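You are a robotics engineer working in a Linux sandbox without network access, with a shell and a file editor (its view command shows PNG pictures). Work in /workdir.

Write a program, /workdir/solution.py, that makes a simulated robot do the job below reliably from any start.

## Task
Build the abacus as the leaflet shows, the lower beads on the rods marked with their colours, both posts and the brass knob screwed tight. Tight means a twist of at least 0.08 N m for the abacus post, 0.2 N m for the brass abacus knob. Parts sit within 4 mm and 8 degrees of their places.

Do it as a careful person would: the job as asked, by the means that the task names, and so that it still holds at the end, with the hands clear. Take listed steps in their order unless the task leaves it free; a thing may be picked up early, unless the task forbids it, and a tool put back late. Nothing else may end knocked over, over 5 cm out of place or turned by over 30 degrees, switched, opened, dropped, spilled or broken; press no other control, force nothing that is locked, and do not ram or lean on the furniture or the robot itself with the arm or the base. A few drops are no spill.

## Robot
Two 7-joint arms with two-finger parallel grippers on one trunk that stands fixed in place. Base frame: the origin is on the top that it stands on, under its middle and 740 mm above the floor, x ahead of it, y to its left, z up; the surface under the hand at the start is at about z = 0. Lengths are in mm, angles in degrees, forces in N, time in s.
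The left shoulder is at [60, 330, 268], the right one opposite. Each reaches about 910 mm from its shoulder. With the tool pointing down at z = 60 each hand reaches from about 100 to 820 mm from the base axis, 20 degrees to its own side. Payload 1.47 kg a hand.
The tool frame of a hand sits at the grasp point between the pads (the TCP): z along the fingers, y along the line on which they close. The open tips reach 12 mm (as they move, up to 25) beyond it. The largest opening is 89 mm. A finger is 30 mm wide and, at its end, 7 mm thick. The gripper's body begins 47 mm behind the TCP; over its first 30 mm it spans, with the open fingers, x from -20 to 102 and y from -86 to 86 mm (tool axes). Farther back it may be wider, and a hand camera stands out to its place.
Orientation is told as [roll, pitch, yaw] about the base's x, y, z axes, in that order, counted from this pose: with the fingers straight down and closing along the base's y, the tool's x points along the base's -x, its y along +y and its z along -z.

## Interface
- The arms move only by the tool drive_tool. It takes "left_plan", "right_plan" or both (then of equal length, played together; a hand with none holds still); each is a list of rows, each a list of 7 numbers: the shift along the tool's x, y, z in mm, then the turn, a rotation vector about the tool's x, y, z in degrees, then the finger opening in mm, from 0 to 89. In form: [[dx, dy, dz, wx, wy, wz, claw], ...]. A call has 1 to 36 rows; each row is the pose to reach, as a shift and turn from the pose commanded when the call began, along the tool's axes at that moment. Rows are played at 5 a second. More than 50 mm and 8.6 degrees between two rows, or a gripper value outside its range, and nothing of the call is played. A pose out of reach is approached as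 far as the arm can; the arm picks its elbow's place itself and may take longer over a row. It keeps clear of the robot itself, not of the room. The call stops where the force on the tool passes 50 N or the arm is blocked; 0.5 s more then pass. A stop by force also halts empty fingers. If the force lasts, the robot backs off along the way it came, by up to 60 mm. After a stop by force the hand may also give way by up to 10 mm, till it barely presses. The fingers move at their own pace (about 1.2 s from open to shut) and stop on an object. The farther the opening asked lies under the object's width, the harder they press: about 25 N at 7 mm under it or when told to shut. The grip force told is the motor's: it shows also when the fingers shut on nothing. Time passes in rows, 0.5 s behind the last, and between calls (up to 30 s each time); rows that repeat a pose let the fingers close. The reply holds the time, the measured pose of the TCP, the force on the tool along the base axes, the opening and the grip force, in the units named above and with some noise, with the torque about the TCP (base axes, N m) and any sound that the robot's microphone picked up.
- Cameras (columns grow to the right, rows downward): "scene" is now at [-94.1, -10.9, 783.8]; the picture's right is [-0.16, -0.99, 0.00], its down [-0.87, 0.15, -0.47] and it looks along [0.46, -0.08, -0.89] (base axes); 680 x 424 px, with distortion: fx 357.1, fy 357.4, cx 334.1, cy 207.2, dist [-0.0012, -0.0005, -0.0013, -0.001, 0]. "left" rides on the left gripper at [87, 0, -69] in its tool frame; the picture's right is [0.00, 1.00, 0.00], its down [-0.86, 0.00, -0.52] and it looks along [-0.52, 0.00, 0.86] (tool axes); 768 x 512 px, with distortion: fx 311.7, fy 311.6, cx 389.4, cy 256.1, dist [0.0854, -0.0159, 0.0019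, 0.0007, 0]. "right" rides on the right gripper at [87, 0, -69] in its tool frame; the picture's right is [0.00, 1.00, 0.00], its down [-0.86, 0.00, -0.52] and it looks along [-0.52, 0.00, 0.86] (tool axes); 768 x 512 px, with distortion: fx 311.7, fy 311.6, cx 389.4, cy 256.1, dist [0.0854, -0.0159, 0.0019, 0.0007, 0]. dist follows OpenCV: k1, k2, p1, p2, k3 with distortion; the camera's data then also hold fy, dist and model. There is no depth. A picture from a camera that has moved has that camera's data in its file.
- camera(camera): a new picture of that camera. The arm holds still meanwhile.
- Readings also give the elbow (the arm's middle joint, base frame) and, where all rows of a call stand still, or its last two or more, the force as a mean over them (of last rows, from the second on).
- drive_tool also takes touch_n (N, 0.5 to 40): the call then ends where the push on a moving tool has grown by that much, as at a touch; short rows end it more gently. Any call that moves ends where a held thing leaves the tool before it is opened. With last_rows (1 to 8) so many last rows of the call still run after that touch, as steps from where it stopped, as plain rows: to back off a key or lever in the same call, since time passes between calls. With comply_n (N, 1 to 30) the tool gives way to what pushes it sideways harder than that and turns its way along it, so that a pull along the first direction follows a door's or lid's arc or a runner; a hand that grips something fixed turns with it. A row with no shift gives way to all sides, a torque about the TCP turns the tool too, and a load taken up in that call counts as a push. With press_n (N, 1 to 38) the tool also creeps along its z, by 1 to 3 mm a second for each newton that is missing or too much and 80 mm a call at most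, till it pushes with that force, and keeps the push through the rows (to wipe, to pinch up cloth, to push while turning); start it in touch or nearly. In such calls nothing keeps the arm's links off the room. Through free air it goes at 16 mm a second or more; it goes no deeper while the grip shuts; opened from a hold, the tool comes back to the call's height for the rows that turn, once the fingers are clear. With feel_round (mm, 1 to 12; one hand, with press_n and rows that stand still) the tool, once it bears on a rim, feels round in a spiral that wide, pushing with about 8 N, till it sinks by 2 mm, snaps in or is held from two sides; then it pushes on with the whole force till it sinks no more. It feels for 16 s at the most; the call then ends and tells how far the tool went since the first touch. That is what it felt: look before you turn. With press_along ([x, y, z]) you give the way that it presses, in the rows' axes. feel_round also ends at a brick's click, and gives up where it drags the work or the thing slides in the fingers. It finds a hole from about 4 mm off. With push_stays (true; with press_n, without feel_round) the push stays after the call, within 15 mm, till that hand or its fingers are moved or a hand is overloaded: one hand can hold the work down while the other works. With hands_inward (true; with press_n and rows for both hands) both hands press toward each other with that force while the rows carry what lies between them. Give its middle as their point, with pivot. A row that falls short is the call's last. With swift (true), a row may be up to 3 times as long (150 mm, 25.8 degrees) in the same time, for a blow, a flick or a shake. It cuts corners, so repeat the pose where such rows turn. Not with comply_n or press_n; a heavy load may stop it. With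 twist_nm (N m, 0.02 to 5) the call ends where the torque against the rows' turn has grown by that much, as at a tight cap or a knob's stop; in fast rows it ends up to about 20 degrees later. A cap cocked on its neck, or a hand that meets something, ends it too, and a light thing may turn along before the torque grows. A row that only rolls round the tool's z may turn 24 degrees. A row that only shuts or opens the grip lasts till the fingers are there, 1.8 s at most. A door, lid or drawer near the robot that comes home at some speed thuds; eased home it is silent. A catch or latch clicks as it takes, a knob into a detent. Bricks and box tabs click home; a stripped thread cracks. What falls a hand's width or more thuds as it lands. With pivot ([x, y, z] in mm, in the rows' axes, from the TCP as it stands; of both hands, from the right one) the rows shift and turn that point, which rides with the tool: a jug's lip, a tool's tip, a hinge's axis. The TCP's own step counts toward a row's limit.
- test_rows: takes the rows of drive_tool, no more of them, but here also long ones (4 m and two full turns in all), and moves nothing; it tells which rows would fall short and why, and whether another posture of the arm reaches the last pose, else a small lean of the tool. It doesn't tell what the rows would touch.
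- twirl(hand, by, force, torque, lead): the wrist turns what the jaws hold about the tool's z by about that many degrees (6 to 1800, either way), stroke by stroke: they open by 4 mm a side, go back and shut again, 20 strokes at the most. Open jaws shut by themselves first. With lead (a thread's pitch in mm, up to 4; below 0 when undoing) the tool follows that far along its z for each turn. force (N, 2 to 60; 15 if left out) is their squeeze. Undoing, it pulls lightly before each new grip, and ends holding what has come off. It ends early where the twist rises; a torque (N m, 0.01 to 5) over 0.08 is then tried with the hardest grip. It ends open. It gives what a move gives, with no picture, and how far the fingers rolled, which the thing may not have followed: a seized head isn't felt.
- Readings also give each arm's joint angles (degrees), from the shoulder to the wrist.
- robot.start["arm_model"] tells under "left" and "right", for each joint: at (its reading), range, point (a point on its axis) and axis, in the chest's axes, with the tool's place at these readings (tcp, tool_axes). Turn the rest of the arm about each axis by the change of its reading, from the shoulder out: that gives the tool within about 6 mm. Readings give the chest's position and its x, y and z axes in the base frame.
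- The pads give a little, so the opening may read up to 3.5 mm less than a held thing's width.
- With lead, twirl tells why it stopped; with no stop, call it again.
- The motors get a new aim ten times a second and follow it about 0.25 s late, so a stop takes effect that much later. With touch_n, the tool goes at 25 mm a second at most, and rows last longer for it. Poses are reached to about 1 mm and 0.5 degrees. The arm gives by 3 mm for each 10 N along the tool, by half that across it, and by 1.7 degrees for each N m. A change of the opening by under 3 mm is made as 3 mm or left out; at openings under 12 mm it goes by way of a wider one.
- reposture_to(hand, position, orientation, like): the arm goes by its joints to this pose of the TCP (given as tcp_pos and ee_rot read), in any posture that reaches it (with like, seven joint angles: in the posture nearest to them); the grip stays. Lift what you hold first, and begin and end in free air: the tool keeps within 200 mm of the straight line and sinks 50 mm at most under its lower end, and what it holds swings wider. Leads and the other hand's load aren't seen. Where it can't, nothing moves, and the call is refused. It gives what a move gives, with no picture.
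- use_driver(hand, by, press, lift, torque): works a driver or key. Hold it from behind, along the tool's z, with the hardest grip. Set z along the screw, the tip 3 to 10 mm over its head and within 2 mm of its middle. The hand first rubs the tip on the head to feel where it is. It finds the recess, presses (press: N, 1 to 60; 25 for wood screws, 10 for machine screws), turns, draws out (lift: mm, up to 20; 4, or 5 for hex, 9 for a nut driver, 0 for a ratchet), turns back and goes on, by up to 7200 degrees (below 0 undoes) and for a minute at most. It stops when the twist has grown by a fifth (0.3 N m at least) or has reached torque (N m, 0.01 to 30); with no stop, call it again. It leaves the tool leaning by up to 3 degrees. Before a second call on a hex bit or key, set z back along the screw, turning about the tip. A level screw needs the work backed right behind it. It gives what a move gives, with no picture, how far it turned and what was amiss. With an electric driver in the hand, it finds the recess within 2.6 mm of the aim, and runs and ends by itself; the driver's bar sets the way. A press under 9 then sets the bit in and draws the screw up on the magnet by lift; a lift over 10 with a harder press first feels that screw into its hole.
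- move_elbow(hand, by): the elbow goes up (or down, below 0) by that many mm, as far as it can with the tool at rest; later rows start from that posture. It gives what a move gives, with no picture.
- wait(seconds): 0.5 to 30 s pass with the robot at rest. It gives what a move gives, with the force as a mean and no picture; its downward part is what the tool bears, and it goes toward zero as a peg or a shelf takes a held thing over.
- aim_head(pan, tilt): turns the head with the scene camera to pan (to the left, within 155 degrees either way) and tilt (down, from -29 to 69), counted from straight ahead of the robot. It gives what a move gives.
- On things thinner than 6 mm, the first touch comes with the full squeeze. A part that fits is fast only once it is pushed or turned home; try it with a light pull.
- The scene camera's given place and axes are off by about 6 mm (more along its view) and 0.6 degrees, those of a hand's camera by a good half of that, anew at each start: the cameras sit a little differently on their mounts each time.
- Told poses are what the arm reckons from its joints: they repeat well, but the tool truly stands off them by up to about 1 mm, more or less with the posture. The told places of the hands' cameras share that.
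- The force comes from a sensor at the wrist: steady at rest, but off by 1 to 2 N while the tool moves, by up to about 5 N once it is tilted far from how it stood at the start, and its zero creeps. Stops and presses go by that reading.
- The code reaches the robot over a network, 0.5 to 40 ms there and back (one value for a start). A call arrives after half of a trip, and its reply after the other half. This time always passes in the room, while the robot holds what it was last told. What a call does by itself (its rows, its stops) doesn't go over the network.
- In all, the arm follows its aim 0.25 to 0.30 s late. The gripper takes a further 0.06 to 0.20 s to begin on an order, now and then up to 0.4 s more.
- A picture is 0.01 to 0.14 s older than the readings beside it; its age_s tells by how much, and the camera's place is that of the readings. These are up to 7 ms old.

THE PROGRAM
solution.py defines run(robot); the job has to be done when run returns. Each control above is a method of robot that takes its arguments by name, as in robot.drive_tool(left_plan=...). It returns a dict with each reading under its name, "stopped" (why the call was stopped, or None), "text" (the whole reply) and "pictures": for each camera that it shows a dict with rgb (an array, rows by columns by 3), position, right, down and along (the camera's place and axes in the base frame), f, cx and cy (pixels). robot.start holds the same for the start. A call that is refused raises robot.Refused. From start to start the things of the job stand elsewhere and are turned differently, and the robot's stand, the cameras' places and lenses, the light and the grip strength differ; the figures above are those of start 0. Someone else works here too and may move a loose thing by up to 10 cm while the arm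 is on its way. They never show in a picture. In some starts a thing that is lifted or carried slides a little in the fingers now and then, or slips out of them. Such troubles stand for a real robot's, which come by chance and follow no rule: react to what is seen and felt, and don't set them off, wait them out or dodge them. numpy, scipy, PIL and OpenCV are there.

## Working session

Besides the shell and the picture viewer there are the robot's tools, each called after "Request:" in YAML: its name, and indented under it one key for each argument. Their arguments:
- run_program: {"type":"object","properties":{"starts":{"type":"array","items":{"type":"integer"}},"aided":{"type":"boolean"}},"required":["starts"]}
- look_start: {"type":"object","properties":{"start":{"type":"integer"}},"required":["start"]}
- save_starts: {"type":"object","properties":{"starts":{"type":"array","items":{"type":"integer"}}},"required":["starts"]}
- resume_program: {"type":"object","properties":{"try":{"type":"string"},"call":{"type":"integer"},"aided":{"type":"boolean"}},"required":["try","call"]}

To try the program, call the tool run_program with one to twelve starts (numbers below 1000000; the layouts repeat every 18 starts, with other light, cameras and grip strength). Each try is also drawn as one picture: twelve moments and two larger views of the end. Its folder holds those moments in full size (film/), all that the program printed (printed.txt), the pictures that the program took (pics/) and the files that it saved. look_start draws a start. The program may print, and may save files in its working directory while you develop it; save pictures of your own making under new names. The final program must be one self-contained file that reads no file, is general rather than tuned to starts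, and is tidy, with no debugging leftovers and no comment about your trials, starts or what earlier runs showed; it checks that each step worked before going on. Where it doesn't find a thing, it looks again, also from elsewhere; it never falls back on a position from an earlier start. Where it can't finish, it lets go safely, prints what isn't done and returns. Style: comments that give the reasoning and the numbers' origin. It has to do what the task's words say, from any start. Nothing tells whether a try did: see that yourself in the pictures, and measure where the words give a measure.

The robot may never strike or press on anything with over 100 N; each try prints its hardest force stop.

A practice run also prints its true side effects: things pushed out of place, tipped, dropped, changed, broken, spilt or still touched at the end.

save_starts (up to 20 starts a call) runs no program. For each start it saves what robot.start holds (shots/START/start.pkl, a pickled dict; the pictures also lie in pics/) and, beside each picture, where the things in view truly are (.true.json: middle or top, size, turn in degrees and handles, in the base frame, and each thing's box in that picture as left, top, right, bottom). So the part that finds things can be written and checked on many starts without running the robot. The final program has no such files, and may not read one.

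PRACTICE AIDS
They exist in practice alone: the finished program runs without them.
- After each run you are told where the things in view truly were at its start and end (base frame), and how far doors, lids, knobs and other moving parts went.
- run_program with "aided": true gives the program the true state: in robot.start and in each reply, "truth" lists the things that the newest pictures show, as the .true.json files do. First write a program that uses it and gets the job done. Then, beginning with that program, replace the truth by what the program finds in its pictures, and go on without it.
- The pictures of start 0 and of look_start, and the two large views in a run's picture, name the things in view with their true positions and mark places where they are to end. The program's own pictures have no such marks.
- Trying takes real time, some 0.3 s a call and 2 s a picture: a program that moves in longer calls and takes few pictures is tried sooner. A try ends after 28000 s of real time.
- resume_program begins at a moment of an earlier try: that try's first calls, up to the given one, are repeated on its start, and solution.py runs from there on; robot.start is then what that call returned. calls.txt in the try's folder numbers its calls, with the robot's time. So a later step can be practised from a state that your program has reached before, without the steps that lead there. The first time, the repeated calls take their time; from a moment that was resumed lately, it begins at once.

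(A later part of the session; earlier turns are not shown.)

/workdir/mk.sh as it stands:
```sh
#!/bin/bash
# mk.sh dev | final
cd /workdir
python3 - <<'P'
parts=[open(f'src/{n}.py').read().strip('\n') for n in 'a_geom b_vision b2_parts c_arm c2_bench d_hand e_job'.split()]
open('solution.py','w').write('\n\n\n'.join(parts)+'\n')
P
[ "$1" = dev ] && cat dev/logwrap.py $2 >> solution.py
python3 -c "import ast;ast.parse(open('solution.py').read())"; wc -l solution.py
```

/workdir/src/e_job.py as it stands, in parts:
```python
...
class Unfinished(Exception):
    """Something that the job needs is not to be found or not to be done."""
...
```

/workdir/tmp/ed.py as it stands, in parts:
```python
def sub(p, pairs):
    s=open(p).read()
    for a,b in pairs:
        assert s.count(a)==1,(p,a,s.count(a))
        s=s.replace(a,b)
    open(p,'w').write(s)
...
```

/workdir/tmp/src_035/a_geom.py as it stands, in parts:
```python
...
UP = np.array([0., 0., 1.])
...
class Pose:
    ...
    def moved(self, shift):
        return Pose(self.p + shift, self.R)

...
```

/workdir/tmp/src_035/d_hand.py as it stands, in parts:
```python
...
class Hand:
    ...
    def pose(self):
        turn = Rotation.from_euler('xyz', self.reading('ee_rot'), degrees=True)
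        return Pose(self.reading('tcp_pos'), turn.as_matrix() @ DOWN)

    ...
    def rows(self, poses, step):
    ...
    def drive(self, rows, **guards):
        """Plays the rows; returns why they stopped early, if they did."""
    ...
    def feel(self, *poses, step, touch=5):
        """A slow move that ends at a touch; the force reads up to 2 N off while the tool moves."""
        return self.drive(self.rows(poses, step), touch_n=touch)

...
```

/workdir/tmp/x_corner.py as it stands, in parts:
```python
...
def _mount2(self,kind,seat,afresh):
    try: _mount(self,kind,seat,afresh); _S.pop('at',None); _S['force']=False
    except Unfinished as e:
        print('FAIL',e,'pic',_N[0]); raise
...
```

```bash
cd /workdir && cat src/d_hand.py; cat tmp/x_corner.py; cat tmp/e2.py
```

```text
# ------------------------------------------------------------------------------------ moving

class Setback(Exception):
    """A step did not go as planned; the job looks again and repeats it."""


class Refusal(Setback):
    """The robot did not take a call, and nothing has moved."""


# A way in along the tool's z.  goal: the tool's pose at its end.  q: the posture there.
# length: how far back the way is clear.
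Approach = namedtuple('Approach', 'cost hand goal q length')


def backed(pose, length):
    return pose @ Pose(-length * UP)


class Hand:
    """One arm with its gripper and its camera."""

    def __init__(self, rig, side, chain):
        self.rig, self.side, self.chain = rig, side, chain
        self.mount, self.error = MOUNT, 6.      # the camera's place on the tool and its uncertainty
        self.order, self.claw = self.pose, 89.  # the pose and the opening asked for
        self.held = None                        # a Part whose pose is in the tool's axes
        self.origin = None                      # where that part was taken from
        self.exit = None                        # where the way that it came in by begins

    def reading(self, name):
        return np.array(self.rig.readings[f'{self.side}_{name}'])

    @property
    def pose(self):
        turn = Rotation.from_euler('xyz', self.reading('ee_rot'), degrees=True)
        return Pose(self.reading('tcp_pos'), turn.as_matrix() @ DOWN)

    @property
    def q(self):
        return self.reading('joint angles')

    @property
    def other(self):
        return next(hand for hand in self.rig.hands if hand is not self)

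    def roll(self, q):
        """The last joint's angle, counted about the tool's z."""
        return q[6] * self.chain.axes[6, 2]

    def holds(self):
        """The pads give, so the opening reads up to 3.5 less than the part's width."""
        if self.held is None:
            return False
        tumbled = self.held.kind == 'fallen' or self.origin.tilt > 45       # it may be held where it is thinner
        thinnest = SHAPES['post'] if tumbled else self.held.shape
        return thinnest.width - 4.5 < self.reading('finger_gap') < self.held.shape.width + 2.5

    def underside(self):
        """The held part's height over the table."""
        return self.pose(self.held.upright.p)[2]

    def load(self):
        return self.held.pose.carry(balls_round(self.held.shape.prisms)) if self.held else np.zeros((0, 4))

    def past_load(self, view, doubt=0):
        """The view without the held part, whose place along the pads may be off by the doubt."""
        return view.behind((self.held.kind, self.pose @ flat(x, 0) @ self.held.pose) for x in {-doubt, 0, doubt})

    def balls(self):
        """Balls round the links and the hand as they stand; the fingers' come before the body's."""
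        centres, radii = self.chain.balls(self.q, np.zeros((0, 4)))
        return np.vstack([np.c_[centres[0], radii], self.pose.carry(hand_balls(self.reading('finger_gap')))])

    def clearance(self, q, on_tool, room, alone=False):
        """For each posture, the least distance to the room and the robot; below 0 also under the table.

        alone: the other arm is taken as parked.
        """
        centres, radii = self.chain.balls(q, on_tool)
        (others,), girths = self.other.chain.balls(PARK if alone else self.other.q, HAND_BALLS)
        body = self.rig.bench.trunk(TRUNK_MARGIN)
        for shoulder in self.rig.bench.shoulders:
            body.add(flat(*shoulder[:2]), SHUNNED, 28)
        body.add(Pose(), [drum(2 * r, z - r, z + r, x, y) for (x, y, z), r in zip(others, girths) if r > 30], 25)
        upper, outer = slice(UPPER_ARM), slice(UPPER_ARM + 2, None)
        own = norm(centres[:, outer, None] - centres[:, None, upper]) - radii[upper] - 5
        robot = (np.minimum(own.min(2), body.distance(centres[:, outer])) - radii[outer]).min(1)
        gaps = np.minimum((room.distance(centres) - radii).min(1), robot)
        floor = (centres[..., 2] - radii * np.where(radii > 10, 1.2, 1))[:, :len(radii) - len(self.load())].min(1)
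        return np.where(floor < 0, np.minimum(floor, gaps), gaps)

    def approaches(self, goals, costs, on_tool, room, least=60, longest=240, swivels=(0,)):
        """The ways in to those of the goals that can be reached; roomy, long and near ones cost less."""
        q, alive = (np.concatenate(x) for x in zip(*(self.chain.solve(goals, swivel=x) for x in swivels)))
        goals = list(goals) * len(swivels)
        costs = (np.add.outer(np.abs(swivels) / 6, costs).ravel() + .08 * np.abs(q - self.q).max(1)
                 + 20 * ramp(np.abs(q[:, 5]), 20, 5))       # a straight wrist has to spin for small moves
        back, cramped, lengths = q.copy(), np.zeros(len(q)), np.zeros(len(q))
        for length in range(0, longest + 1, 30):
            k = np.flatnonzero(alive)
            if not len(k):
                break
            before = back[k]
            back[k], reached = self.chain.solve([backed(goals[i], length) for i in k], before)
            gaps = self.clearance(back[k], on_tool, room, alone=True)
            alive[k] = reached & (gaps > 0) & (np.abs(back[k] - before).max(1) < 25)
            cramped[k] = np.maximum(cramped[k], alive[k] * 1.5 * (12 - gaps))
            alive[np.argsort(np.where(alive, costs + cramped, np.inf))[80:]] = False
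            lengths[alive] = length
        costs += cramped + .06 * (longest - lengths)
        return [Approach(costs[i], self, goals[i], q[i], lengths[i]) for i in np.flatnonzero(lengths >= least)]

    def rows(self, poses, step):
        rows, last = [], np.zeros(6)
        for pose in poses:
            move = self.order.step_to(pose)
            count = int(max(norm((move - last)[:3]) / step, norm((move - last)[3:]) / 8)) + 1
            rows += list(np.linspace(last, move, count + 1)[1:])
            last = move
        return rows

    def plan(self, rows):
        return {f'{self.side}_plan': [[*map(float, row), float(self.claw)] for row in rows]}

    def settle(self, order):
        """Notes the pose commanded, from which the next rows count.

        The joints move in steps, so the tool stands up to half a millimetre off it; counting from
        the measured pose would double that.  A fifth of the miss is taken over, so that no error lasts.
        """
        self.order = order.nudged(order.step_to(self.pose) / 5) if order.near(self.pose, 2.5, 1.2) else self.pose

    def drive(self, rows, **guards):
        """Plays the rows; returns why they stopped early, if they did."""
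        before, end = (self.order.nudged(row) for row in [np.zeros(6), *rows][-2:])
        stopped = self.rig.call('drive_tool', **self.plan(rows), **guards)
        if stopped and 'touch_n' in guards:     # the order stays on the rows' line
            way = (end.p - before.p) / max(norm(end.p - before.p), 1e-6)
            end = end.moved(way * np.dot(self.pose.p - end.p, way))
        elif stopped:
            end = self.pose
        self.settle(end)
        return stopped

    def line(self, *poses):
        if stopped := self.drive(self.rows(poses, 45)):
            raise Setback(stopped)

    def feel(self, *poses, step, touch=5):
        """A slow move that ends at a touch; the force reads up to 2 N off while the tool moves."""
        return self.drive(self.rows(poses, step), touch_n=touch)

    @staticmethod
    def rolling(by, step):
        return np.linspace(np.zeros(6), [0, 0, 0, 0, 0, by], int(abs(by) / step) + 2)[1:]

    def roll_to(self, angle):
        if stopped := self.drive(self.rolling(angle - self.roll(self.q), 20)):
            raise Setback(stopped)

    def twirl(self, **arguments):
        stopped = self.rig.call('twirl', hand=self.side, **arguments)
        self.settle(self.pose)
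        return stopped or ''

    def wrench(self, by, twist):
        """Grips, rolls slowly and lets go; returns whether the twist was reached."""
        claw = self.claw
        self.set_claw(0)
        stopped = self.drive(self.rolling(by, 2), twist_nm=twist)
        self.set_claw(claw)
        return 'torque grew' in (stopped or '')

    def set_claw(self, claw):
        self.claw = claw
        self.drive([np.zeros(6)])

    def leave(self):
        """Backs out along the tool's z, gently at first."""
        if self.exit is not None:
            length = -self.pose.inv()(self.exit.p)[2]
            if length > 5:
                self.line(*[backed(self.order, x) for x in (8, 26, length) if x <= length])
            self.exit = None

    def go(self, pose, seed, but=None):
        """To a pose, in the posture like the seed: straight where that is short and clear."""
        if self.pose.near(pose, 1.5, 1):
            return
        q = self.chain.solve([pose], seed)[0][0]
        if np.abs(q - self.q).max() < 60:
            start, step = self.pose, self.pose.step_to(pose)
            path, reached = self.chain.solve([start.nudged(step * k) for k in np.linspace(0, 1, 13)[1:]], self.q)
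            if reached.all() and self.clearance(path, self.bulk(), self.rig.bench.obstacles(but)).min() > -2:
                self.line(pose)
                if not self.pose.near(pose, 8, 5):      # the robot keeps clear of itself without a word
                    raise Setback(f'the {self.side} arm stays short of its aim')
                return
        self.travel(q, pose)

    def first_clear(self, poses, seed, but=None):
        """The first of the poses that the arm reaches from the seed's posture with room to spare."""
        q, reached = self.chain.solve(poses, seed)
        usable = reached & (self.clearance(q, self.bulk(), self.rig.bench.obstacles(but)) > 8)
        return poses[usable.argmax()] if usable.any() else None

    def bulk(self):
        return np.vstack([hand_balls(float(self.reading('finger_gap'))), self.load()])

    def route(self, goal, barred):
        """The shortest chain of postures to the goal whose legs, straight in the joints, are clear."""
        room = self.rig.bench.obstacles(wide=15).add(Pose(), [block(4000, 4000, 0, 25)], 10)
        bulk = self.bulk()
        if self.clearance(goal, bulk[:len(bulk) - len(self.load())], self.rig.bench.obstacles(), True)[0] < -8:
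            raise Setback(f'no room there for the {self.side} arm')
        stops = [self.q, goal, (self.q + goal) / 2, LOOKOUT]
        for end in (self.q, goal):
            (p,), (R,) = self.chain.tool_at(end)
            raised, reached = self.chain.solve([Pose(p + rise * UP, R) for rise in (130, 260)], end)
            stops += [*raised[reached], np.r_[end[0], LOOKOUT[1:6], end[6]], np.r_[0, LOOKOUT[1:6], end[6]],
                      np.r_[end[0], 0, 0, 80, 0, 100, end[6]], (end + LOOKOUT) / 2]
        # An end that lies within a margin may only be left or entered, not passed along.
        tight = np.minimum(self.clearance(np.array(stops), bulk, room), 0) * (np.arange(len(stops)) < 2)

        @functools.cache
        def clear(a, b):
            share = np.linspace(0, 1, int(np.abs(stops[b] - stops[a])[:6].max() / 2.5) + 14)
            need = np.interp(share, [0, .1, .4, .6, .9, 1], [tight[a], tight[a], 0, 0, tight[b], tight[b]]) - 2
            path = stops[a] + np.outer(share, stops[b] - stops[a])
            # reposture_to refuses a way that sinks by 50 or strays by 200 from the straight line.
            tcp = self.chain.tool_at(path)[0]
            stray = norm(tcp[:, None] - np.linspace(tcp[0], tcp[-1], 30)).min(1).max()
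            return (stray < 190 and tcp[:, 2].min() > min(tcp[0, 2], tcp[-1, 2]) - 45
                    and not any(np.abs(np.r_[stops[a], stops[b]] - leg).max() < 5 for leg in barred)
                    and (self.clearance(path, bulk, room) > need).all())

        routes = [(0, *vias, 1) for n in range(4) for vias in itertools.permutations(range(2, len(stops)), n)]
        routes.sort(key=lambda route: sum(np.abs(stops[a] - stops[b]).max() + 30 for a, b in zip(route, route[1:])))
        for route in routes:
            if all(clear(*leg) for leg in zip(route, route[1:])):
                return [stops[k] for k in route[1:]]
        raise Setback(f'no clear way for the {self.side} arm')

    def travel(self, goal, pose=None):
        """To a posture; the pose, if given, makes up for the error of the arm's model."""
        self.leave()
        barred = []
        while pose is not None or np.abs(goal - self.q).max() > 12:
            try:
                for q in self.route(goal, barred):
                    aim = pose if pose and q is goal else Pose(*(x[0] for x in self.chain.tool_at(q)))
                    turn = Rotation.from_matrix(aim.R @ DOWN).as_euler('xyz', degrees=True)
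                    stopped = self.rig.call('reposture_to', hand=self.side, position=aim.p.tolist(),
                                            orientation=turn.tolist(), like=q.tolist())
                    self.settle(self.pose if stopped else aim)
                    if stopped:
                        raise Setback(stopped)
                return
            except Refusal:
                barred.append(np.r_[self.q, q])
                if len(barred) > 6:
                    raise


class Rig:
    """The robot with its newest readings, and what it knows of the bench."""

    def __init__(self, robot):
        self.robot, self.readings = robot, robot.start
        chest = np.array(robot.start['chest position'])
        self.hands = [Hand(self, side, Chain(robot.start['arm_model'][side], chest)) for side in ('left', 'right')]
        self.bench = Bench([hand.chain.shoulder for hand in self.hands])

    def call(self, control, **arguments):
        """Runs a control; returns why it stopped early, if it did."""
        try:
            self.readings = getattr(self.robot, control)(**arguments)
        except self.robot.Refused as refusal:
            raise Refusal(str(refusal)) from refusal
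        return self.readings['stopped']

    def picture(self, hand=None):
        """A view from a hand's camera, else from the head's."""
        self.call('wait', seconds=.5)       # a picture is older than the readings, so all must be at rest
        name = hand.side if hand else 'scene'
        picture = self.robot.camera(camera=name)['pictures'][name]
        if hand is None:
            return View(picture, self.bench.table, np.vstack([x.balls() for x in self.hands]))
        robot = np.vstack([hand.other.balls(), hand.balls()[:-len(HAND_BALLS)]]) + [0, 0, 0, 1.5]
        return View(picture, self.bench.table, robot, hand.pose @ hand.mount, hand.error)

# dev only: beads are let go in corners, to exercise the drag
_S={'done':set(),'force':None}
_survey=Job.survey
def _survey2(self):
    _survey(self); t=self.todo; self.todo=[t[2],t[6],t[10],t[3],t[7],t[11],t[4],t[8]]
Job.survey=_survey2
_aim=Job.aim
def _aim2(self,hand,kind,seat):
    rng=_S.setdefault('rng',np.random.default_rng(int(abs(self.bench.base.p[0]*100)))); n=len(self.bench.built)
    if n in _S['done']: return _aim(self,hand,kind,seat)
    _S['done'].add(n); b=self.bench; mode='leaflet' if n%2==0 else 'open'
    if mode=='leaflet':
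        spots=[b.leaflet([-rng.uniform(16,23),y,0]) for y in rng.uniform(-190,190,12)]
        room=Solids(b.abacus(0).items); [room.add(x.pose,x.shape.prisms,0) for x in b.loose]
        spots=sorted([s for s in spots if room.distance((s+10*UP)[None])[0]>19],key=lambda s:room.distance((s+10*UP)[None])[0])[:6]
        goals=[flat(*s[:2],yaw,z)@hand.held.pose.inv() for s in spots for z in(22,35) for yaw in(0,180)]
    else:
        spots=self.free_spots(hand,[hand])[:4]
        goals=[Pose(s+70*UP,rot(z=yaw)@rot(y=lean))@hand.held.pose.inv() for s in spots for yaw in range(0,360,90) for lean in(rng.choice([-25,45,55,60]),)]
    way=cheapest(hand.approaches(goals,np.arange(len(goals))*2.,hand_balls(46),b.obstacles(),swivels=SWIVELS)) if goals else None
    if way is None: print('no dev spot',mode); return _aim(self,hand,kind,seat)
    high=backed(way.goal,way.length); hand.go(high,way.q); hand.exit=high; hand.line(way.goal)
    hand.set_claw(46); self.rig.call('wait',seconds=1); hand.set_claw(0)
    _S['force']=mode=='open'; _S['at']=way.goal.p
    raise Setback(f'DEV DROP {kind} {n} {mode} {way.goal.p.round()}')
Job.aim=_aim2
_grips=Job.grips
def _grips2(self,hand,part,choices,swivels):
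    if 'at' in _S:
        near=[x for x in self.bench.loose if x.kind==part.kind]
        if min(near,key=lambda x:norm((x.level.p-_S['at'])[:2])) is not part and norm((min(near,key=lambda x:norm((x.level.p-_S['at'])[:2])).level.p-_S['at'])[:2])<150: return []
    if _S['force'] and choices is not ON_TOP: return []
    return _grips(self,hand,part,choices,swivels)
Job.grips=_grips2
_drag=Job.drag
def _drag2(self,part,way):
    a=(part.attitude,round(part.pose.tilt),part.level.p.round().tolist()); _S['force']=False
    r=_drag(self,part,way)
    print('drag',*a,'lean',round(Pose(R=way.goal.R@DOWN).tilt),'->',part in r,round(part.pose.tilt),part.level.p.round().tolist(),'pic',_N[0]); return r
Job.drag=_drag2
_mount=Job.mount
def _mount2(self,kind,seat,afresh):
    try: _mount(self,kind,seat,afresh); _S.pop('at',None); _S['force']=False
    except Unfinished as e:
        print('FAIL',e,'pic',_N[0]); raise
Job.mount=_mount2
_call3=Rig.call
def _call4(self,control,**kw):
    if self.readings['clock']>1100 and not _S.get('end'): _S['end']=1; raise Unfinished('dev time')
    return _call3(self,control,**kw)
Rig.call=_call4
exec(open('tmp/ed.py').read())
sub('src/c2_bench.py',[("""    def trunk(self, margin):""",'''    def refine_leaflet(self, views):
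        """The head's camera places it only to about 15."""
        for reach in (14, 6) if self.leaflet else ():
            self.leaflet = fit([(corners(LEAFLET), 'white')], self.leaflet, views, [20, 20, 0, 0, 0, 2], reach)[0]

    def trunk(self, margin):'''),
("""    def fit_base(self, view, pose, reach):""",'''    def ways_out(self, part):
        """Shifts of 60 over the table for a cornered part, the roomiest first."""
        shifts = np.array([60 * rot(z=angle)[0] for angle in range(0, 360, 15)])
        paths = part.level(10 * UP) + shifts[:, None] * np.linspace(.1, 1, 10)[:, None]
        room = Solids(self.obstacles(but=part).items + self.trunk(0).items).distance(paths).clip(max=45).mean(1)
        return [shifts[k] for k in np.argsort(-room)[:8] if self.on_table(paths[k, -1], 40)]

    def fit_base(self, view, pose, reach):''')])
sub('src/e_job.py',[("""AWKWARD['upturned'] = [(yaw, tilt, 0) for yaw in ALL_ROUND for tilt in (50, 65)]
""","""AWKWARD['upturned'] = [(yaw, tilt, 0) for yaw in ALL_ROUND for tilt in (50, 65)]
# Where no grip is clear, the shut finger tips may still get just above a part, to drag it into the open.
ON_TOP = dict.fromkeys(READY, [(yaw, tilt, 0, -30) for yaw in ALL_ROUND for tilt in (0, -15, -26, 20, 35, 50)])
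ON_TOP['post'] = []
"""),
("""        self.todo = [('post', flat""","""        self.bench.refine_leaflet(close)
        self.todo = [('post', flat"""),
("""        room = self.bench.obstacles(but=part)
        ways = hand.approaches(goals, costs, hand_balls(part.shape.width + 2 * FINGER_ROOM), room, swivels=swivels)
""","""        claw = 0 if choices is ON_TOP else part.shape.width + 2 * FINGER_ROOM
        ways = hand.approaches(goals, costs, hand_balls(claw), self.bench.obstacles(but=part), swivels=swivels)
"""),
("""        return [way._replace(cost=way.cost + 25 * sum(screens.hide(backed(way.goal, back)(MOUNT.p), seen)
                                                      for back in (CLOSE_LOOK, way.length)))
                for way in sorted(ways, key=lambda way: way.cost)[:16]]
""","""        return [Grip(way.cost + 25 * sum(screens.hide(backed(way.goal, back)(MOUNT.p), seen)
                                         for back in (CLOSE_LOOK, way.length)), *way[1:], claw)
                for way in sorted(ways, key=lambda way: way.cost)[:16]]
"""),
("""(READY, SWIVELS), (AWKWARD, SWIVELS)):""","""(READY, SWIVELS), (AWKWARD, SWIVELS), (ON_TOP, SWIVELS)):"""),
("""            if part in shown and hand.pose.near(low, 20, 20):
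                if self.grasp(part, way):
                    return hand
                continue
            hand.other.travel(PARK)
            hand.set_claw(part.shape.width + 2 * FINGER_ROOM)
""","""            if hand.claw != way.claw:
                hand.set_claw(way.claw)
            if part in shown and hand.pose.near(low, 20, 20):
                if not way.claw:
                    shown = self.drag(part, way)
                elif self.grasp(part, way):
                    return hand
                continue
            hand.other.travel(PARK)
"""),
("""    def free_spots(self, hand, builders):""",'''    def drag(self, part, way):
        """Rests the shut finger tips on a cornered part and slides it out; returns the parts that show then."""
        hand = way.hand
        self.refused.append(way.goal)
        end = hand.first_clear([way.goal.moved(shift) for shift in self.bench.ways_out(part)], hand.q, part)
        if end and hand.feel(way.goal, way.goal.moved(-22 * UP), step=3) and hand.pose.near(way.goal, 22, 3):
            start = hand.pose.p
            hand.feel(hand.order.moved(end.p - way.goal.p), step=4, touch=15)
            part.pose = part.pose.moved((hand.pose.p - start) * [1, 1, 0])
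        hand.exit = backed(hand.order, CLOSE_LOOK + 20)
        hand.leave()
        return self.observe(self.rig.picture(hand), part.level.p, part)

    def free_spots(self, hand, builders):'''),
("""def grip_pose(kind""","""Grip = namedtuple('Grip', Approach._fields + ('claw',))


def grip_pose(kind"""),
])
s=open('src/e_job.py').read().replace("ON_TOP['post'] = []\n\n\nGrip =","ON_TOP['post'] = []\nGrip ="); open('src/e_job.py','w').write(s)
```

```bash
cd /workdir && sed -n 400,700p src/e_job.py
```

```text
        slips = [Pose([x, 0, z]) for x, z in itertools.product(np.linspace(-7.5, 7.5, 7), repeat=2)]
        slips += [Pose(R=rot(y=angle)) for angle in (-8, -4, 4, 8)]

        # That moves it up or down in the picture, so the edges that run across count most.
        def rating(pose):
            return (fit(lines, pose, [view], np.zeros(6), 2)[1] + view.level_support(lines, pose)) / 2
        slipped = max((fit(lines, hand.pose @ slip @ part.pose, [view], free, 5)[0] for slip in slips), key=rating)
        if not slipped.near(pose, 1.5, 1.5) and rating(slipped) > max(.35, rating(pose) + .13):
            pose = slipped
        part.pose = hand.pose.inv() @ pose

    def measure(self, hand, confirmed):
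        """Looks at the held part and at the base; returns whether the base kept its place.

        confirmed: other views have just found the base, so this one need not.
        """
        view, before = self.rig.picture(hand), self.bench.base
        if not hand.holds():
            raise Setback(f'the {hand.held.kind} part has left the fingers')
        self.find_in_hand(hand, view)
        if not (self.bench.find_base(hand.past_load(view)) or confirmed):
            self.look_for_base()
            return False
        return before.near(self.bench.base, 10, 8)

    def aim(self, hand, kind, seat):
        """Brings the held part over its seat and measures; returns its yaw in the base's axes."""
        for attempt in range(4):
            way = self.placing(hand, kind, seat, hand.held.upright)
            if way is None:
                raise Setback(f'no way down to the seat of the {kind} part')
            yaw = (self.bench.base.inv() @ way.goal @ hand.held.upright).yaw
            stations = [backed(way.goal, way.length)]
            if kind == 'post':          # once more from lower down, where it still shows against the table
                stations.append(backed(way.goal, 105))
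            elif kind in BARS:          # it hides the base from the camera unless held aside
                across = self.bench.base.R[:, 1] * (-1) ** attempt
                aside = [stations[0].moved(across * y) for y in (-130, 130, -100, 100, -70, 70)]
                stations = [hand.first_clear(aside, way.q) or stations[0]]
            for station in stations:
                hand.go(station, way.q)
                hand.exit = stations[0]
                if not self.measure(hand, confirmed=attempt > 1):
                    break
            else:
                return yaw
        raise Setback('the base keeps moving')

    @staticmethod
    def ease_down(hand, unloaded):
        """Frees a bar that has caught on a shoulder of a rod or a post; returns whether it is on.

        It has 1 of play above the shoulder and .5 below.  It steps the way that it is pushed, or else feels round.
        """
        fitting = FITTINGS[hand.held.kind]
        for angle in range(0, 1400, 140):
            push = (hand.reading('force') - unloaded) * [1, 1, 0]
            hand.line(hand.order.moved(2.5 * UP))
            hand.line(hand.order.moved(.8 * (push / norm(push) if norm(push) > .3 else rot(z=angle)[0])))
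            hand.feel(hand.order.moved((fitting.bottom - hand.underside()) * UP), step=2.5)
            if hand.underside() < fitting.home:
                return True
        return False

    def feel_height(self, hand, seat, yaw):
        """Pictures tell a post's height in the fingers only to 3 mm, so it is felt, on the strip beside the hole."""
        hand.line(self.bench.base @ flat(1.1 * seat.p[0], 0, yaw, STRIP_TOP + 12) @ hand.held.upright.inv())
        if not (hand.feel(hand.order.moved(-22 * UP), step=2.5) and hand.holds()):
            raise Setback('the post does not meet the base')
        # Where the camera has seen the stud, that lies on the line of sight.
        way = hand.held.upright.p - hand.mount.p if hand.held.kind == 'fallen' else UP
        hand.held.pose = hand.held.pose.moved((STRIP_TOP - hand.underside()) * way / (hand.pose.R @ way)[2])
        hand.line(hand.order.moved(10 * UP))

    def insert(self, hand, kind, seat, yaw):
        """Lowers the part until it is on.  What meets a rim is tried a little aside."""
        meet, home, bottom, play = FITTINGS[kind]
        if kind == 'post':
            self.feel_height(hand, seat, yaw)
        held = hand.held.upright
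        if kind in BARS:        # it comes from aside, level over the rods
            hand.line(self.bench.base @ flat(seat.p[0], 0, yaw, ABOVE_RODS + 4) @ held.inv())
        for shift in play * SEARCH[:5 if kind in COLOURS else None]:
            aim = self.bench.base @ flat(seat.p[0], 0, yaw) @ flat(*shift)
            hand.line(aim.moved((meet + 10) * UP) @ held.inv())
            unloaded = hand.reading('force')
            for height in (meet + 4, bottom):       # the wrist's slight tilt, as measured, is made up for
                met = hand.feel(Pose(aim(height * UP) - hand.pose.R @ held.p, hand.order.R),
                                step=4 if kind in COLOURS + ('beam',) else 2.5, touch=10 if kind in COLOURS else 5)
                if met:
                    break
            if not hand.holds():
                raise Setback(f'the {kind} part has left the fingers')
            astray = kind in THREADS and not met        # its thread would have stopped it
            if hand.underside() < home and not astray:
                return
            if kind in BARS and hand.underside() < meet - 6 and self.ease_down(hand, unloaded):
                return
            hand.line(hand.order.moved(2.5 * UP))
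            if kind in THREADS and hand.reading('force')[2] < unloaded[2] - 2:      # its thread has taken hold
                return hand.line(hand.order.moved(-2.5 * UP))
            hand.line(hand.order.moved((meet + 10 - hand.underside()) * UP))
            if astray:
                break
        raise Setback(f'the {kind} part does not go on')

    def straddle(self, hand, kind, seat, roll):
        """Rolls the open fingers round a started part and centres them on its axis."""
        hand.roll_to(roll)
        axis = flat(*self.bench.base(seat.p)[:2], hand.pose.yaw + 180, seat.p[2] + 2)
        hand.line(axis @ grip_pose(kind))

    def clinch(self, hand, kind, seat):
        """The last strokes; returns whether one of them met the full twist.

        The pads would slip on a post's neck, so the tips take its shaft: from across the row,
        with the camera turned away from the rods as far as the wrist allows.
        """
        depth, roll = 0, 0
        if kind == 'post':
            outward = self.bench.base.yaw + 180 * (seat.p[0] < 0)
            depth, roll = SHAFT_DEPTH, (hand.roll(hand.q) + hand.pose.yaw - outward + 180) % 360 - 180
            roll, hand.claw = np.clip(roll, -145, 145), 25
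        self.straddle(hand, kind, seat, roll)
        above, tight = hand.order, False
        if not (depth and hand.feel(backed(above, -depth), step=3)):
            for twist in THREADS[kind].twists:
                hand.roll_to(roll - 15)
                tight = hand.wrench(30, twist)
                if tight:
                    break
        hand.line(Pose(above.p, hand.order.R))
        return tight

    def tighten(self, hand, kind, seat):
        """Runs the thread (pitch 1) down with a light grip.  A stop that comes too early is not forced."""
        turned, turn = 120, THREADS[kind].turn
        for _ in range(turn // 220 + 6):
            self.straddle(hand, kind, seat, -110)       # nearer to the wrist's stops the elbow would swing aside
            stuck = hand.twirl(by=220, torque=.06, lead=1)
            if 'hold nothing' in stuck:
                break
            turned += self.rig.readings['fingers rolled']
            if turned > turn * (.7 if stuck else 1.15) and self.clinch(hand, kind, seat):
                return hand.leave()
        raise Setback(f'the {kind} does not get tight')

    def unscrew(self, hand, kind, seat):
        """Takes a started part off its seat again and holds it, unless it has fallen off."""
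        with contextlib.suppress(Setback):
            hand.line(backed(hand.pose, max(seat.p[2] + SHAPES[kind].hold - hand.pose.p[2], 0)))
            for _ in range(THREADS[kind].turn // 220 + 6):
                self.straddle(hand, kind, seat, 110)
                ending = hand.twirl(by=-220, force=60, lead=-1)
                if 'hold nothing' in ending:
                    return self.bench.lost.add(kind)
                if 'come off' in ending:
                    hand.claw, hand.held = 0, ready_held(kind)
                    return
        raise Unfinished(f'the {kind} neither gets tight nor comes off')

    def screw(self, hand, kind, seat):
        """Starts the thread about the part's own axis, as it sits in the fingers, and turns it tight."""
        sideways = hand.held.kind == 'fallen'       # the hand then has room for a short turn only
        axis = Pose(self.bench.base(seat.p))
        try:
            hand.line(*[axis @ flat(0, 0, -angle, -angle / 240) @ axis.inv() @ hand.order
                        for angle in range(15, 31 if sideways else 121, 15)])
        except Setback as setback:      # the strokes that follow show whether the thread has taken
            print('The first turn was cut short:', setback)
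        hand.set_claw(hand.held.shape.width + 8)
        hand.held = None
        if sideways:
            hand.leave()
            way = self.placing(hand, kind, seat, ready_held(kind).pose)
            hand.go(backed(way.goal, way.length), way.q)
            hand.exit = hand.order
            hand.line(backed(way.goal, 45))
            hand.feel(way.goal, step=5)
        try:
            self.tighten(hand, kind, seat)
        except Setback:
            self.unscrew(hand, kind, seat)
            raise

    def is_seated(self, hand, kind, seat):
        """Whether the part's outline is seen on its seat, better than a bead's height above or below."""
        before = self.bench.base
        for shift in ((0, 0, 0), (-40, 40, -30), (-40, -40, -30), (50, -50, 0)):
            station = hand.first_clear([hand.pose @ Pose(shift)], hand.q)
            if station:
                hand.go(station, hand.q)
            view = self.rig.picture(hand)
            self.bench.find_base(view.behind([(kind, before @ seat)]))
            # The base may have been nudged; or the part hides so much of it that it is misjudged.
            after, self.bench.base = self.bench.base, before
            for base in (before, after):
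                there, *beside = (fit(SHAPES[kind].lines, base @ seat.moved(rise * UP), [view],
                                      [.7, .7, 1, 0, 0, .3], 3)[1] for rise in (0, BEAD_HEIGHT, -BEAD_HEIGHT))
                if there > max(.45, max(beside) + .08):
                    self.bench.base = base
                    return True
        return False

    def fetch(self, kind, seat, afresh):
        """Gets a part ready into a hand that can mount it, if need be by way of the table."""
        able = [hand for hand in self.hands if hand.error < 1 and self.placing(hand, kind, seat, ready_held(kind).pose)]
        if not able:
            raise Unfinished(f'no hand reaches the seat of the {kind} part')
        builders = {kind: able}
        if kind == 'post':
            builders['fallen'] = [x for x in able if self.placing(x, kind, seat, ready_held('fallen').upright)] or able
        hand = next((hand for hand in self.hands if hand.held), None)
        if hand and afresh:
            self.put_down(hand, builders[hand.held.kind])
        for _ in range(3):
            if not (hand and hand.held):
                hand = self.pick(kind, builders)
            held = hand.held
            slid = 25 if kind == 'post' else 12     # so far off a ready grip it can still be mounted
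            if hand in builders[held.kind] and held.pose.near(ready_held(held.kind).pose, slid, 12):
                return hand
            self.put_down(hand, builders[held.kind])
        raise Setback(f'no ready grip on the {kind} part')

    def mount(self, kind, seat, afresh):
        hand = self.fetch(kind, seat, afresh)
        self.insert(hand, kind, seat, self.aim(hand, kind, seat))
        if kind in THREADS:
            return self.screw(hand, kind, seat)
        self.let_go(hand)
        if not self.is_seated(hand, kind, seat):
            raise Setback(f'the {kind} part is not on its seat')

    def recover(self):
        """After a setback: backs out, opens empty fingers and looks at what lies below."""
        for hand in self.hands:
            busy = hand.held or hand.exit
            if hand.held and not hand.holds():
                self.bench.lost.add(self.todo[0][0])
                hand.set_claw(hand.held.shape.width + 9)
                hand.held = None
            hand.leave()
            if busy and not hand.held:
                self.observe(self.rig.picture(hand))

    def build(self):
        self.survey()
        while self.todo:
            for attempt in range(9):
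                try:
                    self.recover()
                    self.mount(*self.todo[0], afresh=attempt % 3 == 2)
                    break
                except Setback as setback:
                    print('Trying again:', setback)
                    if attempt:
                        self.bench.lost.add(self.todo[0][0])
            else:
                raise Unfinished(f'the {self.todo[0][0]} part defies every attempt')
            self.bench.built.append(self.todo.pop(0))
            self.refused, self.bench.mirages = [], []

    def withdraw(self):
        with contextlib.suppress(Setback):
            for hand in self.hands:
                if hand.holds():
                    self.put_down(hand, [hand])
        for hand in self.hands:
            with contextlib.suppress(Setback):
                hand.travel(PARK)


def run(robot):
    job = Job(robot)
    try:
        job.build()
        print('The abacus is built.')
    except (Unfinished, Setback) as reason:
        left = 'everything' if job.todo is None else ', '.join(kind for kind, _ in job.todo)
        print(f'Stopped: {reason}. Not mounted: {left}.')
    job.withdraw()
```

```bash
cd /workdir && cat src/c2_bench.py; cat tmp/t112.py
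```

```text
# ------------------------------------------------------------------------- what stands where

class Part:
    def __init__(self, kind, pose, error=1., evidence=0.):
        self.kind, self.shape, self.pose = kind, SHAPES[kind], pose
        self.error, self.evidence = error, evidence
        self.votes = Counter({kind: evidence / error})      # what the views took it for; sharp ones count more

    @property
    def upright(self):
        """Its pose in the axes in which it is mounted."""
        return self.pose @ FALLEN if self.kind == 'fallen' else self.pose

    @property
    def attitude(self):
        """What decides its grips: its kind, unless it has come to rest otherwise than flat."""
        if self.shape.long:
            return self.kind if self.pose.tilt < 45 else 'on edge'
        return self.kind if self.pose.tilt < 12 else 'askew' if self.pose.tilt < 170 else 'upturned'

    @property
    def level(self):
        """The axes in which it is gripped.  A round part that leans does so about their y."""
        if self.shape.long and self.attitude == self.kind:
            return self.pose
        x, y, z = self.pose(10 * UP)
        yaws = {'askew': np.degrees(np.arctan2(*self.pose.R[1::-1, 2])), 'on edge': self.pose.yaw}
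        return flat(x, y, yaws.get(self.attitude, 0), max(z - 10, 0))

    def distance(self, other):
        return norm((self.level.p - other.level.p)[:2])

    def is_like(self, other):
        """Whether one could be taken for the other: gloss turns the black rail as white as the beam."""
        return self.shape.tone == other.shape.tone or {self.kind, other.kind} == set(BARS)


def find_sheet(views, sheet, tone, xs, ys, band):
    """The place of a large flat rectangle, by the tone just inside and just outside its rim."""
    own, half, _ = sheet
    a = np.arange(0, 2 * np.pi, .1)
    way = np.zeros((len(a), 3))
    way[:, half > 1] = np.clip(1.5 * np.stack([np.cos(a), np.sin(a)], 1), -1, 1)
    grid = np.stack(np.meshgrid(xs, ys, [0.]), -1).reshape(-1, 1, 3)
    score = 0
    for view in views:
        inner, outer = (view.project(grid + own(way * (half + k * band))) for k in (-1, 1))
        contrast = view.sample(view.tones[tone], inner) - view.sample(view.tones[tone], outer)
        score = score + (contrast * view.sample(view.free, inner) * view.sample(view.free, outer)).mean(1)
    if score.max() < .15 * len(views):
        return None
    return fit([(corners(sheet), tone)], Pose(grid[score.argmax(), 0]), views, [20, 20, 0, 0, 0, 2], 8)[0]


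class Bench:
    """The room and the parts, as last seen."""

    def __init__(self, shoulders):
        self.shoulders = shoulders
        self.table = NEAR_TABLE
        self.leaflet = self.base = self.stand = None
        self.loose = []         # parts on the table or in the stand
        self.built = []         # (kind, pose in the base's axes) of what is mounted
        self.mirages = []       # parts that a closer look did not bear out
        self.lost = set()       # kinds of which a part may have fallen

    def find_room(self, views):
        """Finds the table's top and the leaflet; returns whether both were seen."""
        top = find_sheet(views, block(*2 * TABLE_HALF, 0, 0), 'top',
                         np.arange(100, 520, 12), np.arange(-400, 400, 12), 25)
        if top is not None:
            self.table = top, TABLE_HALF
        leaflet = find_sheet(views, LEAFLET, 'white', np.arange(300, 800, 8), np.arange(-500, 500, 8), 12)
        self.leaflet = leaflet or self.leaflet
        return top is not None and leaflet is not None

    def refine_leaflet(self, views):
        """The head's camera places it only to about 15."""
        for reach in (14, 6) if self.leaflet else ():
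            self.leaflet = fit([(corners(LEAFLET), 'white')], self.leaflet, views, [20, 20, 0, 0, 0, 2], reach)[0]

    def trunk(self, margin):
        solids = Solids().add(Pose(), MAST, margin)
        for shoulder in self.shoulders:
            solids.add(flat(*shoulder[:2]), COLUMN, margin)
        return solids

    def furniture(self, margin):
        solids = Solids()
        if self.leaflet is not None:
            own, half, _ = LEAFLET      # thickened backward, to take in its rear flap
            solids.add(self.leaflet, [(own @ Pose([50, 0, 0]), half + [50, 0, 0], 0.)], margin + 6)
        if self.stand is not None:
            solids.add(self.stand, [block(112, 42, 0, 20)], margin / 3)
        return solids

    def walls(self):
        """The panelling stands close behind the table; at the sides there is a gap of about 100."""
        if self.table is NEAR_TABLE:
            return Solids()
        pose, (x, y) = self.table
        return Solids().add(pose, [block(400, 4000, -50, 2000, x=x + 200)]
                            + [block(4000, 400, -50, 2000, y=side * (y + 285)) for side in (-1, 1)], 10)

    def abacus(self, margin):
        solids = Solids()
        if self.base is not None:
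            solids.add(self.base, BASE_PRISMS, margin)
            for kind, seat in self.built:
                solids.add(self.base @ seat, SHAPES[kind].prisms, margin)
        return solids

    def obstacles(self, but=None, wide=0.):
        """All that the arm must clear in the room; wide adds to the margins of what is tall."""
        solids = Solids(self.furniture(8 + wide).items + self.walls().items + self.abacus(3 + wide).items)
        for part in self.loose:
            if part is not but:
                solids.add(part.pose, part.shape.prisms, 1 + min(part.error, 4) + wide * (part.kind == 'post'))
        return solids

    def extent(self):
        return self.table[0].p[:2], self.table[1]

    def on_table(self, point, inset=0.):
        pose, half = self.table
        return (np.abs(pose.inv()(point)[..., :2]) < half - inset).all(-1)

    def ways_out(self, part):
        """Shifts of 60 over the table for a cornered part, the roomiest first."""
        shifts = np.array([60 * rot(z=angle)[0] for angle in range(0, 360, 15)])
        paths = part.level(10 * UP) + shifts[:, None] * np.linspace(.1, 1, 10)[:, None]
        room = Solids(self.obstacles(but=part).items + self.trunk(0).items).distance(paths).clip(max=45).mean(1)
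        return [shifts[k] for k in np.argsort(-room)[:8] if self.on_table(paths[k, -1], 40)]

    def fit_base(self, view, pose, reach):
        """The base's pose from one view, starting nearby, and how well that view bears it out."""
        view = view.behind((kind, pose @ seat) for kind, seat in self.built)
        caught, support, _ = fit(PLATE_PIECES, pose, [view], ON_TABLE, reach)
        bars = [[(seat(piece), None) for piece, _ in SHAPES[kind].lines] for kind, seat in self.built if kind in BARS]
        pieces = sum(bars, PLATE_PIECES + ROD_PIECES)
        # Seen along its length, the rim of its shadow can pass for its end, but is less crisp.
        starts = pose, caught, caught @ flat(-6, 0), caught @ flat(6, 0)
        pose, whole = max((fit(pieces, start, [view], ON_TABLE, 3)[:2] for start in starts),
                          key=lambda pair: pair[1] * view.crispness(pieces, pair[0]))
        if self.base is None:       # only the labels tell its ends apart
            return pose, (support + fit(PLATE_PIECES[1:], pose, [view], np.zeros(6), 2)[1]) / 2
        if bars:                    # the upper one hides much of the rest, so it counts for half
            support = max(support, (whole + fit(bars[-1], pose, [view], np.zeros(6), 2)[1]) / 2)
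        return pose, max(support, whole)

    def find_base(self, view):
        """Follows the base in a view, or searches the table for it; returns whether it was seen."""
        best = self.fit_base(view, self.base, 9) if self.base else (None, 0.)
        enough = best[1] + .1       # a new place must fit clearly better than the old one
        if best[1] < .8:            # even if it was pushed along its length, much of its outline still fits
            for _, pose in scan(view, 'black', (220, 90, 12, [12]), *self.extent(), 6, range(0, 180, 9), .2)[:3]:
                if self.on_table(pose.p) and self.trunk(0).distance(pose.p[None])[0] > 30:
                    for shift, turn in itertools.product((0, -9, 9), (0, 180)):
                        start = pose @ flat(shift, 0, turn)
                        if best[1] < .8 and (self.base is None or self.base.near(start, 200, 90)):
                            found = self.fit_base(view, start, 9)
                            best = found if found[1] > max(best[1], enough) else best
        # A coarse view that only confirms the base leaves its finer measurement alone.
        if best[1] > .45 and not (self.base and view.error > 1 and self.base.near(best[0], view.error + 3, 4)):
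            self.base = best[0]
        return best[1] > .45

    def label_colours(self, views):
        """Which colour is marked before each rod."""
        spots = np.stack(np.meshgrid(np.linspace(-15, 15, 7), np.linspace(-8, 8, 5), [0.]), -1).reshape(-1, 3)

        def shown(label, colour):
            return sum(v.sample(v.tones[colour], v.project((self.base @ label[0])(spots))[None]).mean() for v in views)
        return max(itertools.permutations(COLOURS[:3]), key=lambda order: sum(map(shown, LABELS, order)))

    def can_lie(self, kind, pose):
        """No part lies within the base, and where a long one is raised off the table, something lies under it."""
        props = Solids(self.abacus(0).items + self.furniture(0).items)
        if props.distance(pose([SHAPES[kind].stencil[3][0] * UP]))[0] < 6:
            return False
        for part in self.loose:
            if part.kind != kind:
                props.add(part.pose, part.shape.prisms, 0)
        underside = pose(np.outer(np.linspace(-90, 90, 37), [1, 0, 0]))
        return (not SHAPES[kind].long or pose.tilt > 45
                or props.distance(underside[underside[:, 2] > 8]).min(initial=99) < 10)

    def fit_part(self, view, kind, start, scale):
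        """A loose part's pose and support.  scale: mm per pixel."""
        shape, reach = SHAPES[kind], max(3, (14 if kind == 'post' else 7) / scale)
        if start.tilt > 1:
            return TUMBLES[kind].refit(start, view, reach)
        start = start.moved(POST_IN_STAND * UP * (kind == 'post'))
        pose, support = shape.fit(start, [view], ON_TABLE[:5] + [6 * shape.long], reach)
        if kind == 'post' or ('post' if kind == 'fallen' else kind) not in self.lost:
            return pose, support
        if kind == 'knob' and view.shows_hole(pose(KNOB_HEIGHT * UP)):
            return pose @ Pose(KNOB_HEIGHT * UP, rot(y=180)), support
        fits = [(askew, better) for askew, better in TUMBLES[kind].fits(start, view, reach)
                if better > max(.65, support + TUMBLES[kind].margin) and self.can_lie(kind, askew)]
        return max(fits, key=lambda pair: pair[1], default=(pose, support))

    def detect(self, view, kinds, centre, span, target=None):
        """The loose parts in a view, from a coarse scan that an outline fit then has to bear out."""
        screens = Solids(self.trunk(0).items + self.furniture(0).items + self.abacus(2).items[:2]
                         + self.abacus(2).items[len(BASE_PRISMS):])
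        plate = Solids(self.abacus(12).items[:1])       # no part's middle comes so near to it on the table
        found = []
        for kind in kinds:
            shape, fell = SHAPES[kind], kind in self.lost - {'post'}
            long = shape.long
            starts = scan(view, shape.tone, shape.stencil, centre, span, 4.5 if long else 3,
                          range(0, 180, 6) if long else (0,), .3)[:10]
            if target is not None and target.kind == kind:      # gloss may hide it from the scan
                shifts = (0, -6, 6) if kind == 'post' else (0,)
                height = PLATE_TOP * (fell and plate.distance(target.level.p[None])[0] < 0)
                starts += [(.75, flat(*target.level.p[:2] + shift, target.pose.yaw, height))
                           for shift in itertools.product(shifts, shifts)]
            if kind == 'fallen':        # the scan does not tell its ends apart
                starts = [(.7, pose @ flat(shift, 0, turn)) for score, pose in starts if score > .6
                          for shift in (0, -8, 8, -20, 20, -35, 35) for turn in (0, 180)]
            if target is not None and target.kind == kind and 1 < target.pose.tilt < 170:
                scores = [score for score, pose in starts if norm(pose.p - target.level.p) < 30]
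                starts.append((max(scores, default=.7), target.pose))
            for score, pose in starts:
                middle = pose.p + np.mean(shape.stencil[3]) * UP
                way = middle - view.pose.p
                steep = -way[2] / norm(way)
                if steep < .33 or not self.on_table(pose.p, 30 if long else 10):
                    continue
                # What has fallen may lie on the base's plate, nearer to the camera.
                on_plate = fell and plate.distance(middle[None])[0] < 0
                rise = on_plate * (PLATE_TOP - pose.p[2]) * way / way[2]
                if screens.hide(view.pose.p, middle + rise):
                    continue
                scale = norm(way) / view.focal[0]
                pose, support = self.fit_part(view, kind, pose.moved(rise), scale)
                if fell and screens.distance(pose([[0, 0, shape.stencil[3][0]]]))[0] < 4:
                    continue
                # Any long dark edge fits a lying post, and a label half fits a bead, so these need more support.
                doubtful = kind == 'fallen' and not (target and target.pose.near(pose, 8, 4))
                enough = 1.5 if on_plate else 1.35 if kind in BARS else 1.15
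                if support > (.68 if doubtful else .5) and support + score > enough:
                    support -= TUMBLES[kind].margin if long and pose.tilt > 1 else 0    # flat fits from other starts
                    found.append(Part(kind, pose, view.error + scale / steep, support + score - 1))
        # One thing can pass for several of its tone; the best supported reading explains the others.
        parts = []
        for part in sorted(found, key=lambda part: -part.evidence):
            rivals = Solids()
            for other in parts:
                if other.is_like(part):
                    rivals.add(other.pose, other.shape.prisms, 1)
            middle = part.pose.p + np.mean(part.shape.stencil[3]) * UP
            if not rivals.hide(view.pose.p, middle) and rivals.distance(part.pose.p[None])[0] > 5:
                parts.append(part)
        return parts

    def observe(self, view, kinds, around=None, target=None):
        """Brings the loose parts up to date from a view; returns those that it shows."""
        shown = []
        for part in self.detect(view, kinds, *(self.extent() if around is None else (around[:2], (190, 190))), target):
            old = min((x for x in self.loose if x not in shown and x.is_like(part)),
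                      key=part.distance, default=None)
            apart = part.distance(old) if old else np.inf
            if old is None or apart > 14 + part.error + old.error:
                if sum(x.is_like(part) and x.distance(part) < 30 for x in self.mirages) < 2:
                    self.loose.append(part)
                    shown.append(part)
                continue
            old.votes += part.votes
            sharper = part.error < 1.3 * old.error or apart > 2 * (part.error + old.error)
            if max(old.votes, key=old.votes.get) == part.kind and (sharper or part.kind != old.kind):
                old.kind, old.shape, old.pose, old.error = part.kind, part.shape, part.pose, part.error
            old.evidence += part.evidence
            shown.append(old)
        # A part is gone where its place shows bare table.
        for part in [x for x in self.loose if x not in shown and view.error < 6]:
            spots = np.array([(x, y, z) for x in (-5, 0, 5) for y in (-5, 0, 5) for z in part.shape.stencil[3]])
            bare = view.free * view.tones['top'] * (view.cover < 0)
            if view.sample(bare, view.project(part.pose(spots))[None]).mean() > .75:
                self.loose.remove(part)
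        for a, b in itertools.combinations([x.pose.p for x in self.loose if x.kind == 'post' and x.evidence > .5], 2):
            if abs(norm(a - b) - 60) < 8:       # the stand's holes are 60 apart
                self.stand = flat(*(a + b)[:2] / 2, np.degrees(np.arctan2(*(a - b)[1::-1])))
        return shown
exec(open('tmp/t111.py').read())
def furniture(self, margin):
    solids = Solids()
    own, half, _ = LEAFLET
    solids.add(self.leaflet, [(own @ Pose([50, 0, 0]), half + [50, 0, 0], 0.)], margin + EXTRA)
    if self.stand is not None: solids.add(self.stand, [block(112, 42, 0, 20)], margin / 3)
    return solids
Bench.furniture=furniture
L0=list(LEANS)
C=[(c,*case(*c)) for c in CASES]
for name,EXTRA,leans,FINGER_ROOM in (('yaws',6,L0,7),('margin',-2,L0,7),('shift',-2,L0+[(0,-8),(0,8)],7),('shift0',0,L0+[(0,-8),(0,8)],7),('narrow',-2,L0+[(0,-8),(0,8)],4)):
  for k in COLOURS+('askew',): AWKWARD[k]=[(yaw,*lean) for yaw in ALL_ROUND for lean in leans]
  print(name)
  for c,j,parts in C:
    others=j.bench.loose; row=''
    for P in parts[:2]:
        j.bench.loose=others+[P]; part,way=j.best_grip({P.kind:j.hands})
        row+=f' | {way.cost:4.0f} lean {Pose(R=way.goal.R@DOWN).tilt:2.0f} twist {abs(way.goal.R[:,1]@P.pose.R[:,2]):.2f}' if way else ' |            -           '
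    j.bench.loose=others; print('  ',f'{str(c[:4]):35s}',row)
```

```bash
cd /workdir && cat > tmp/e3.py <<'E'
exec(open('tmp/ed.py').read())
sub('src/e_job.py',[("""            start = hand.pose.p
            hand.feel(hand.order.moved(end.p - way.goal.p), step=4, touch=15)
""","""            start = hand.pose.p
            hand.drive(hand.rows([hand.order.moved(end.p - way.goal.p)], 3),
                       press_n=5, press_along=(-UP @ hand.order.R).tolist())
""")])
s=open('tmp/x_corner.py').read()
s=s.replace("self.todo=[t[2],t[6],t[10],t[3],t[7],t[11],t[4],t[8]]","self.todo=[t[2],t[6],t[10],t[3],t[7],t[11],t[4],t[8]]+t[:2]+t[14:]")
s=s.replace("def _mount2(self,kind,seat,afresh):\n","def _mount2(self,kind,seat,afresh):\n    if kind=='post': raise Unfinished('dev end')\n")
s=s.replace(">1100",">900")
open('tmp/x_corner.py','w').write(s)
E
python3 tmp/e3.py && ./mk.sh dev tmp/x_corner.py
```

```text
2052 solution.py
```

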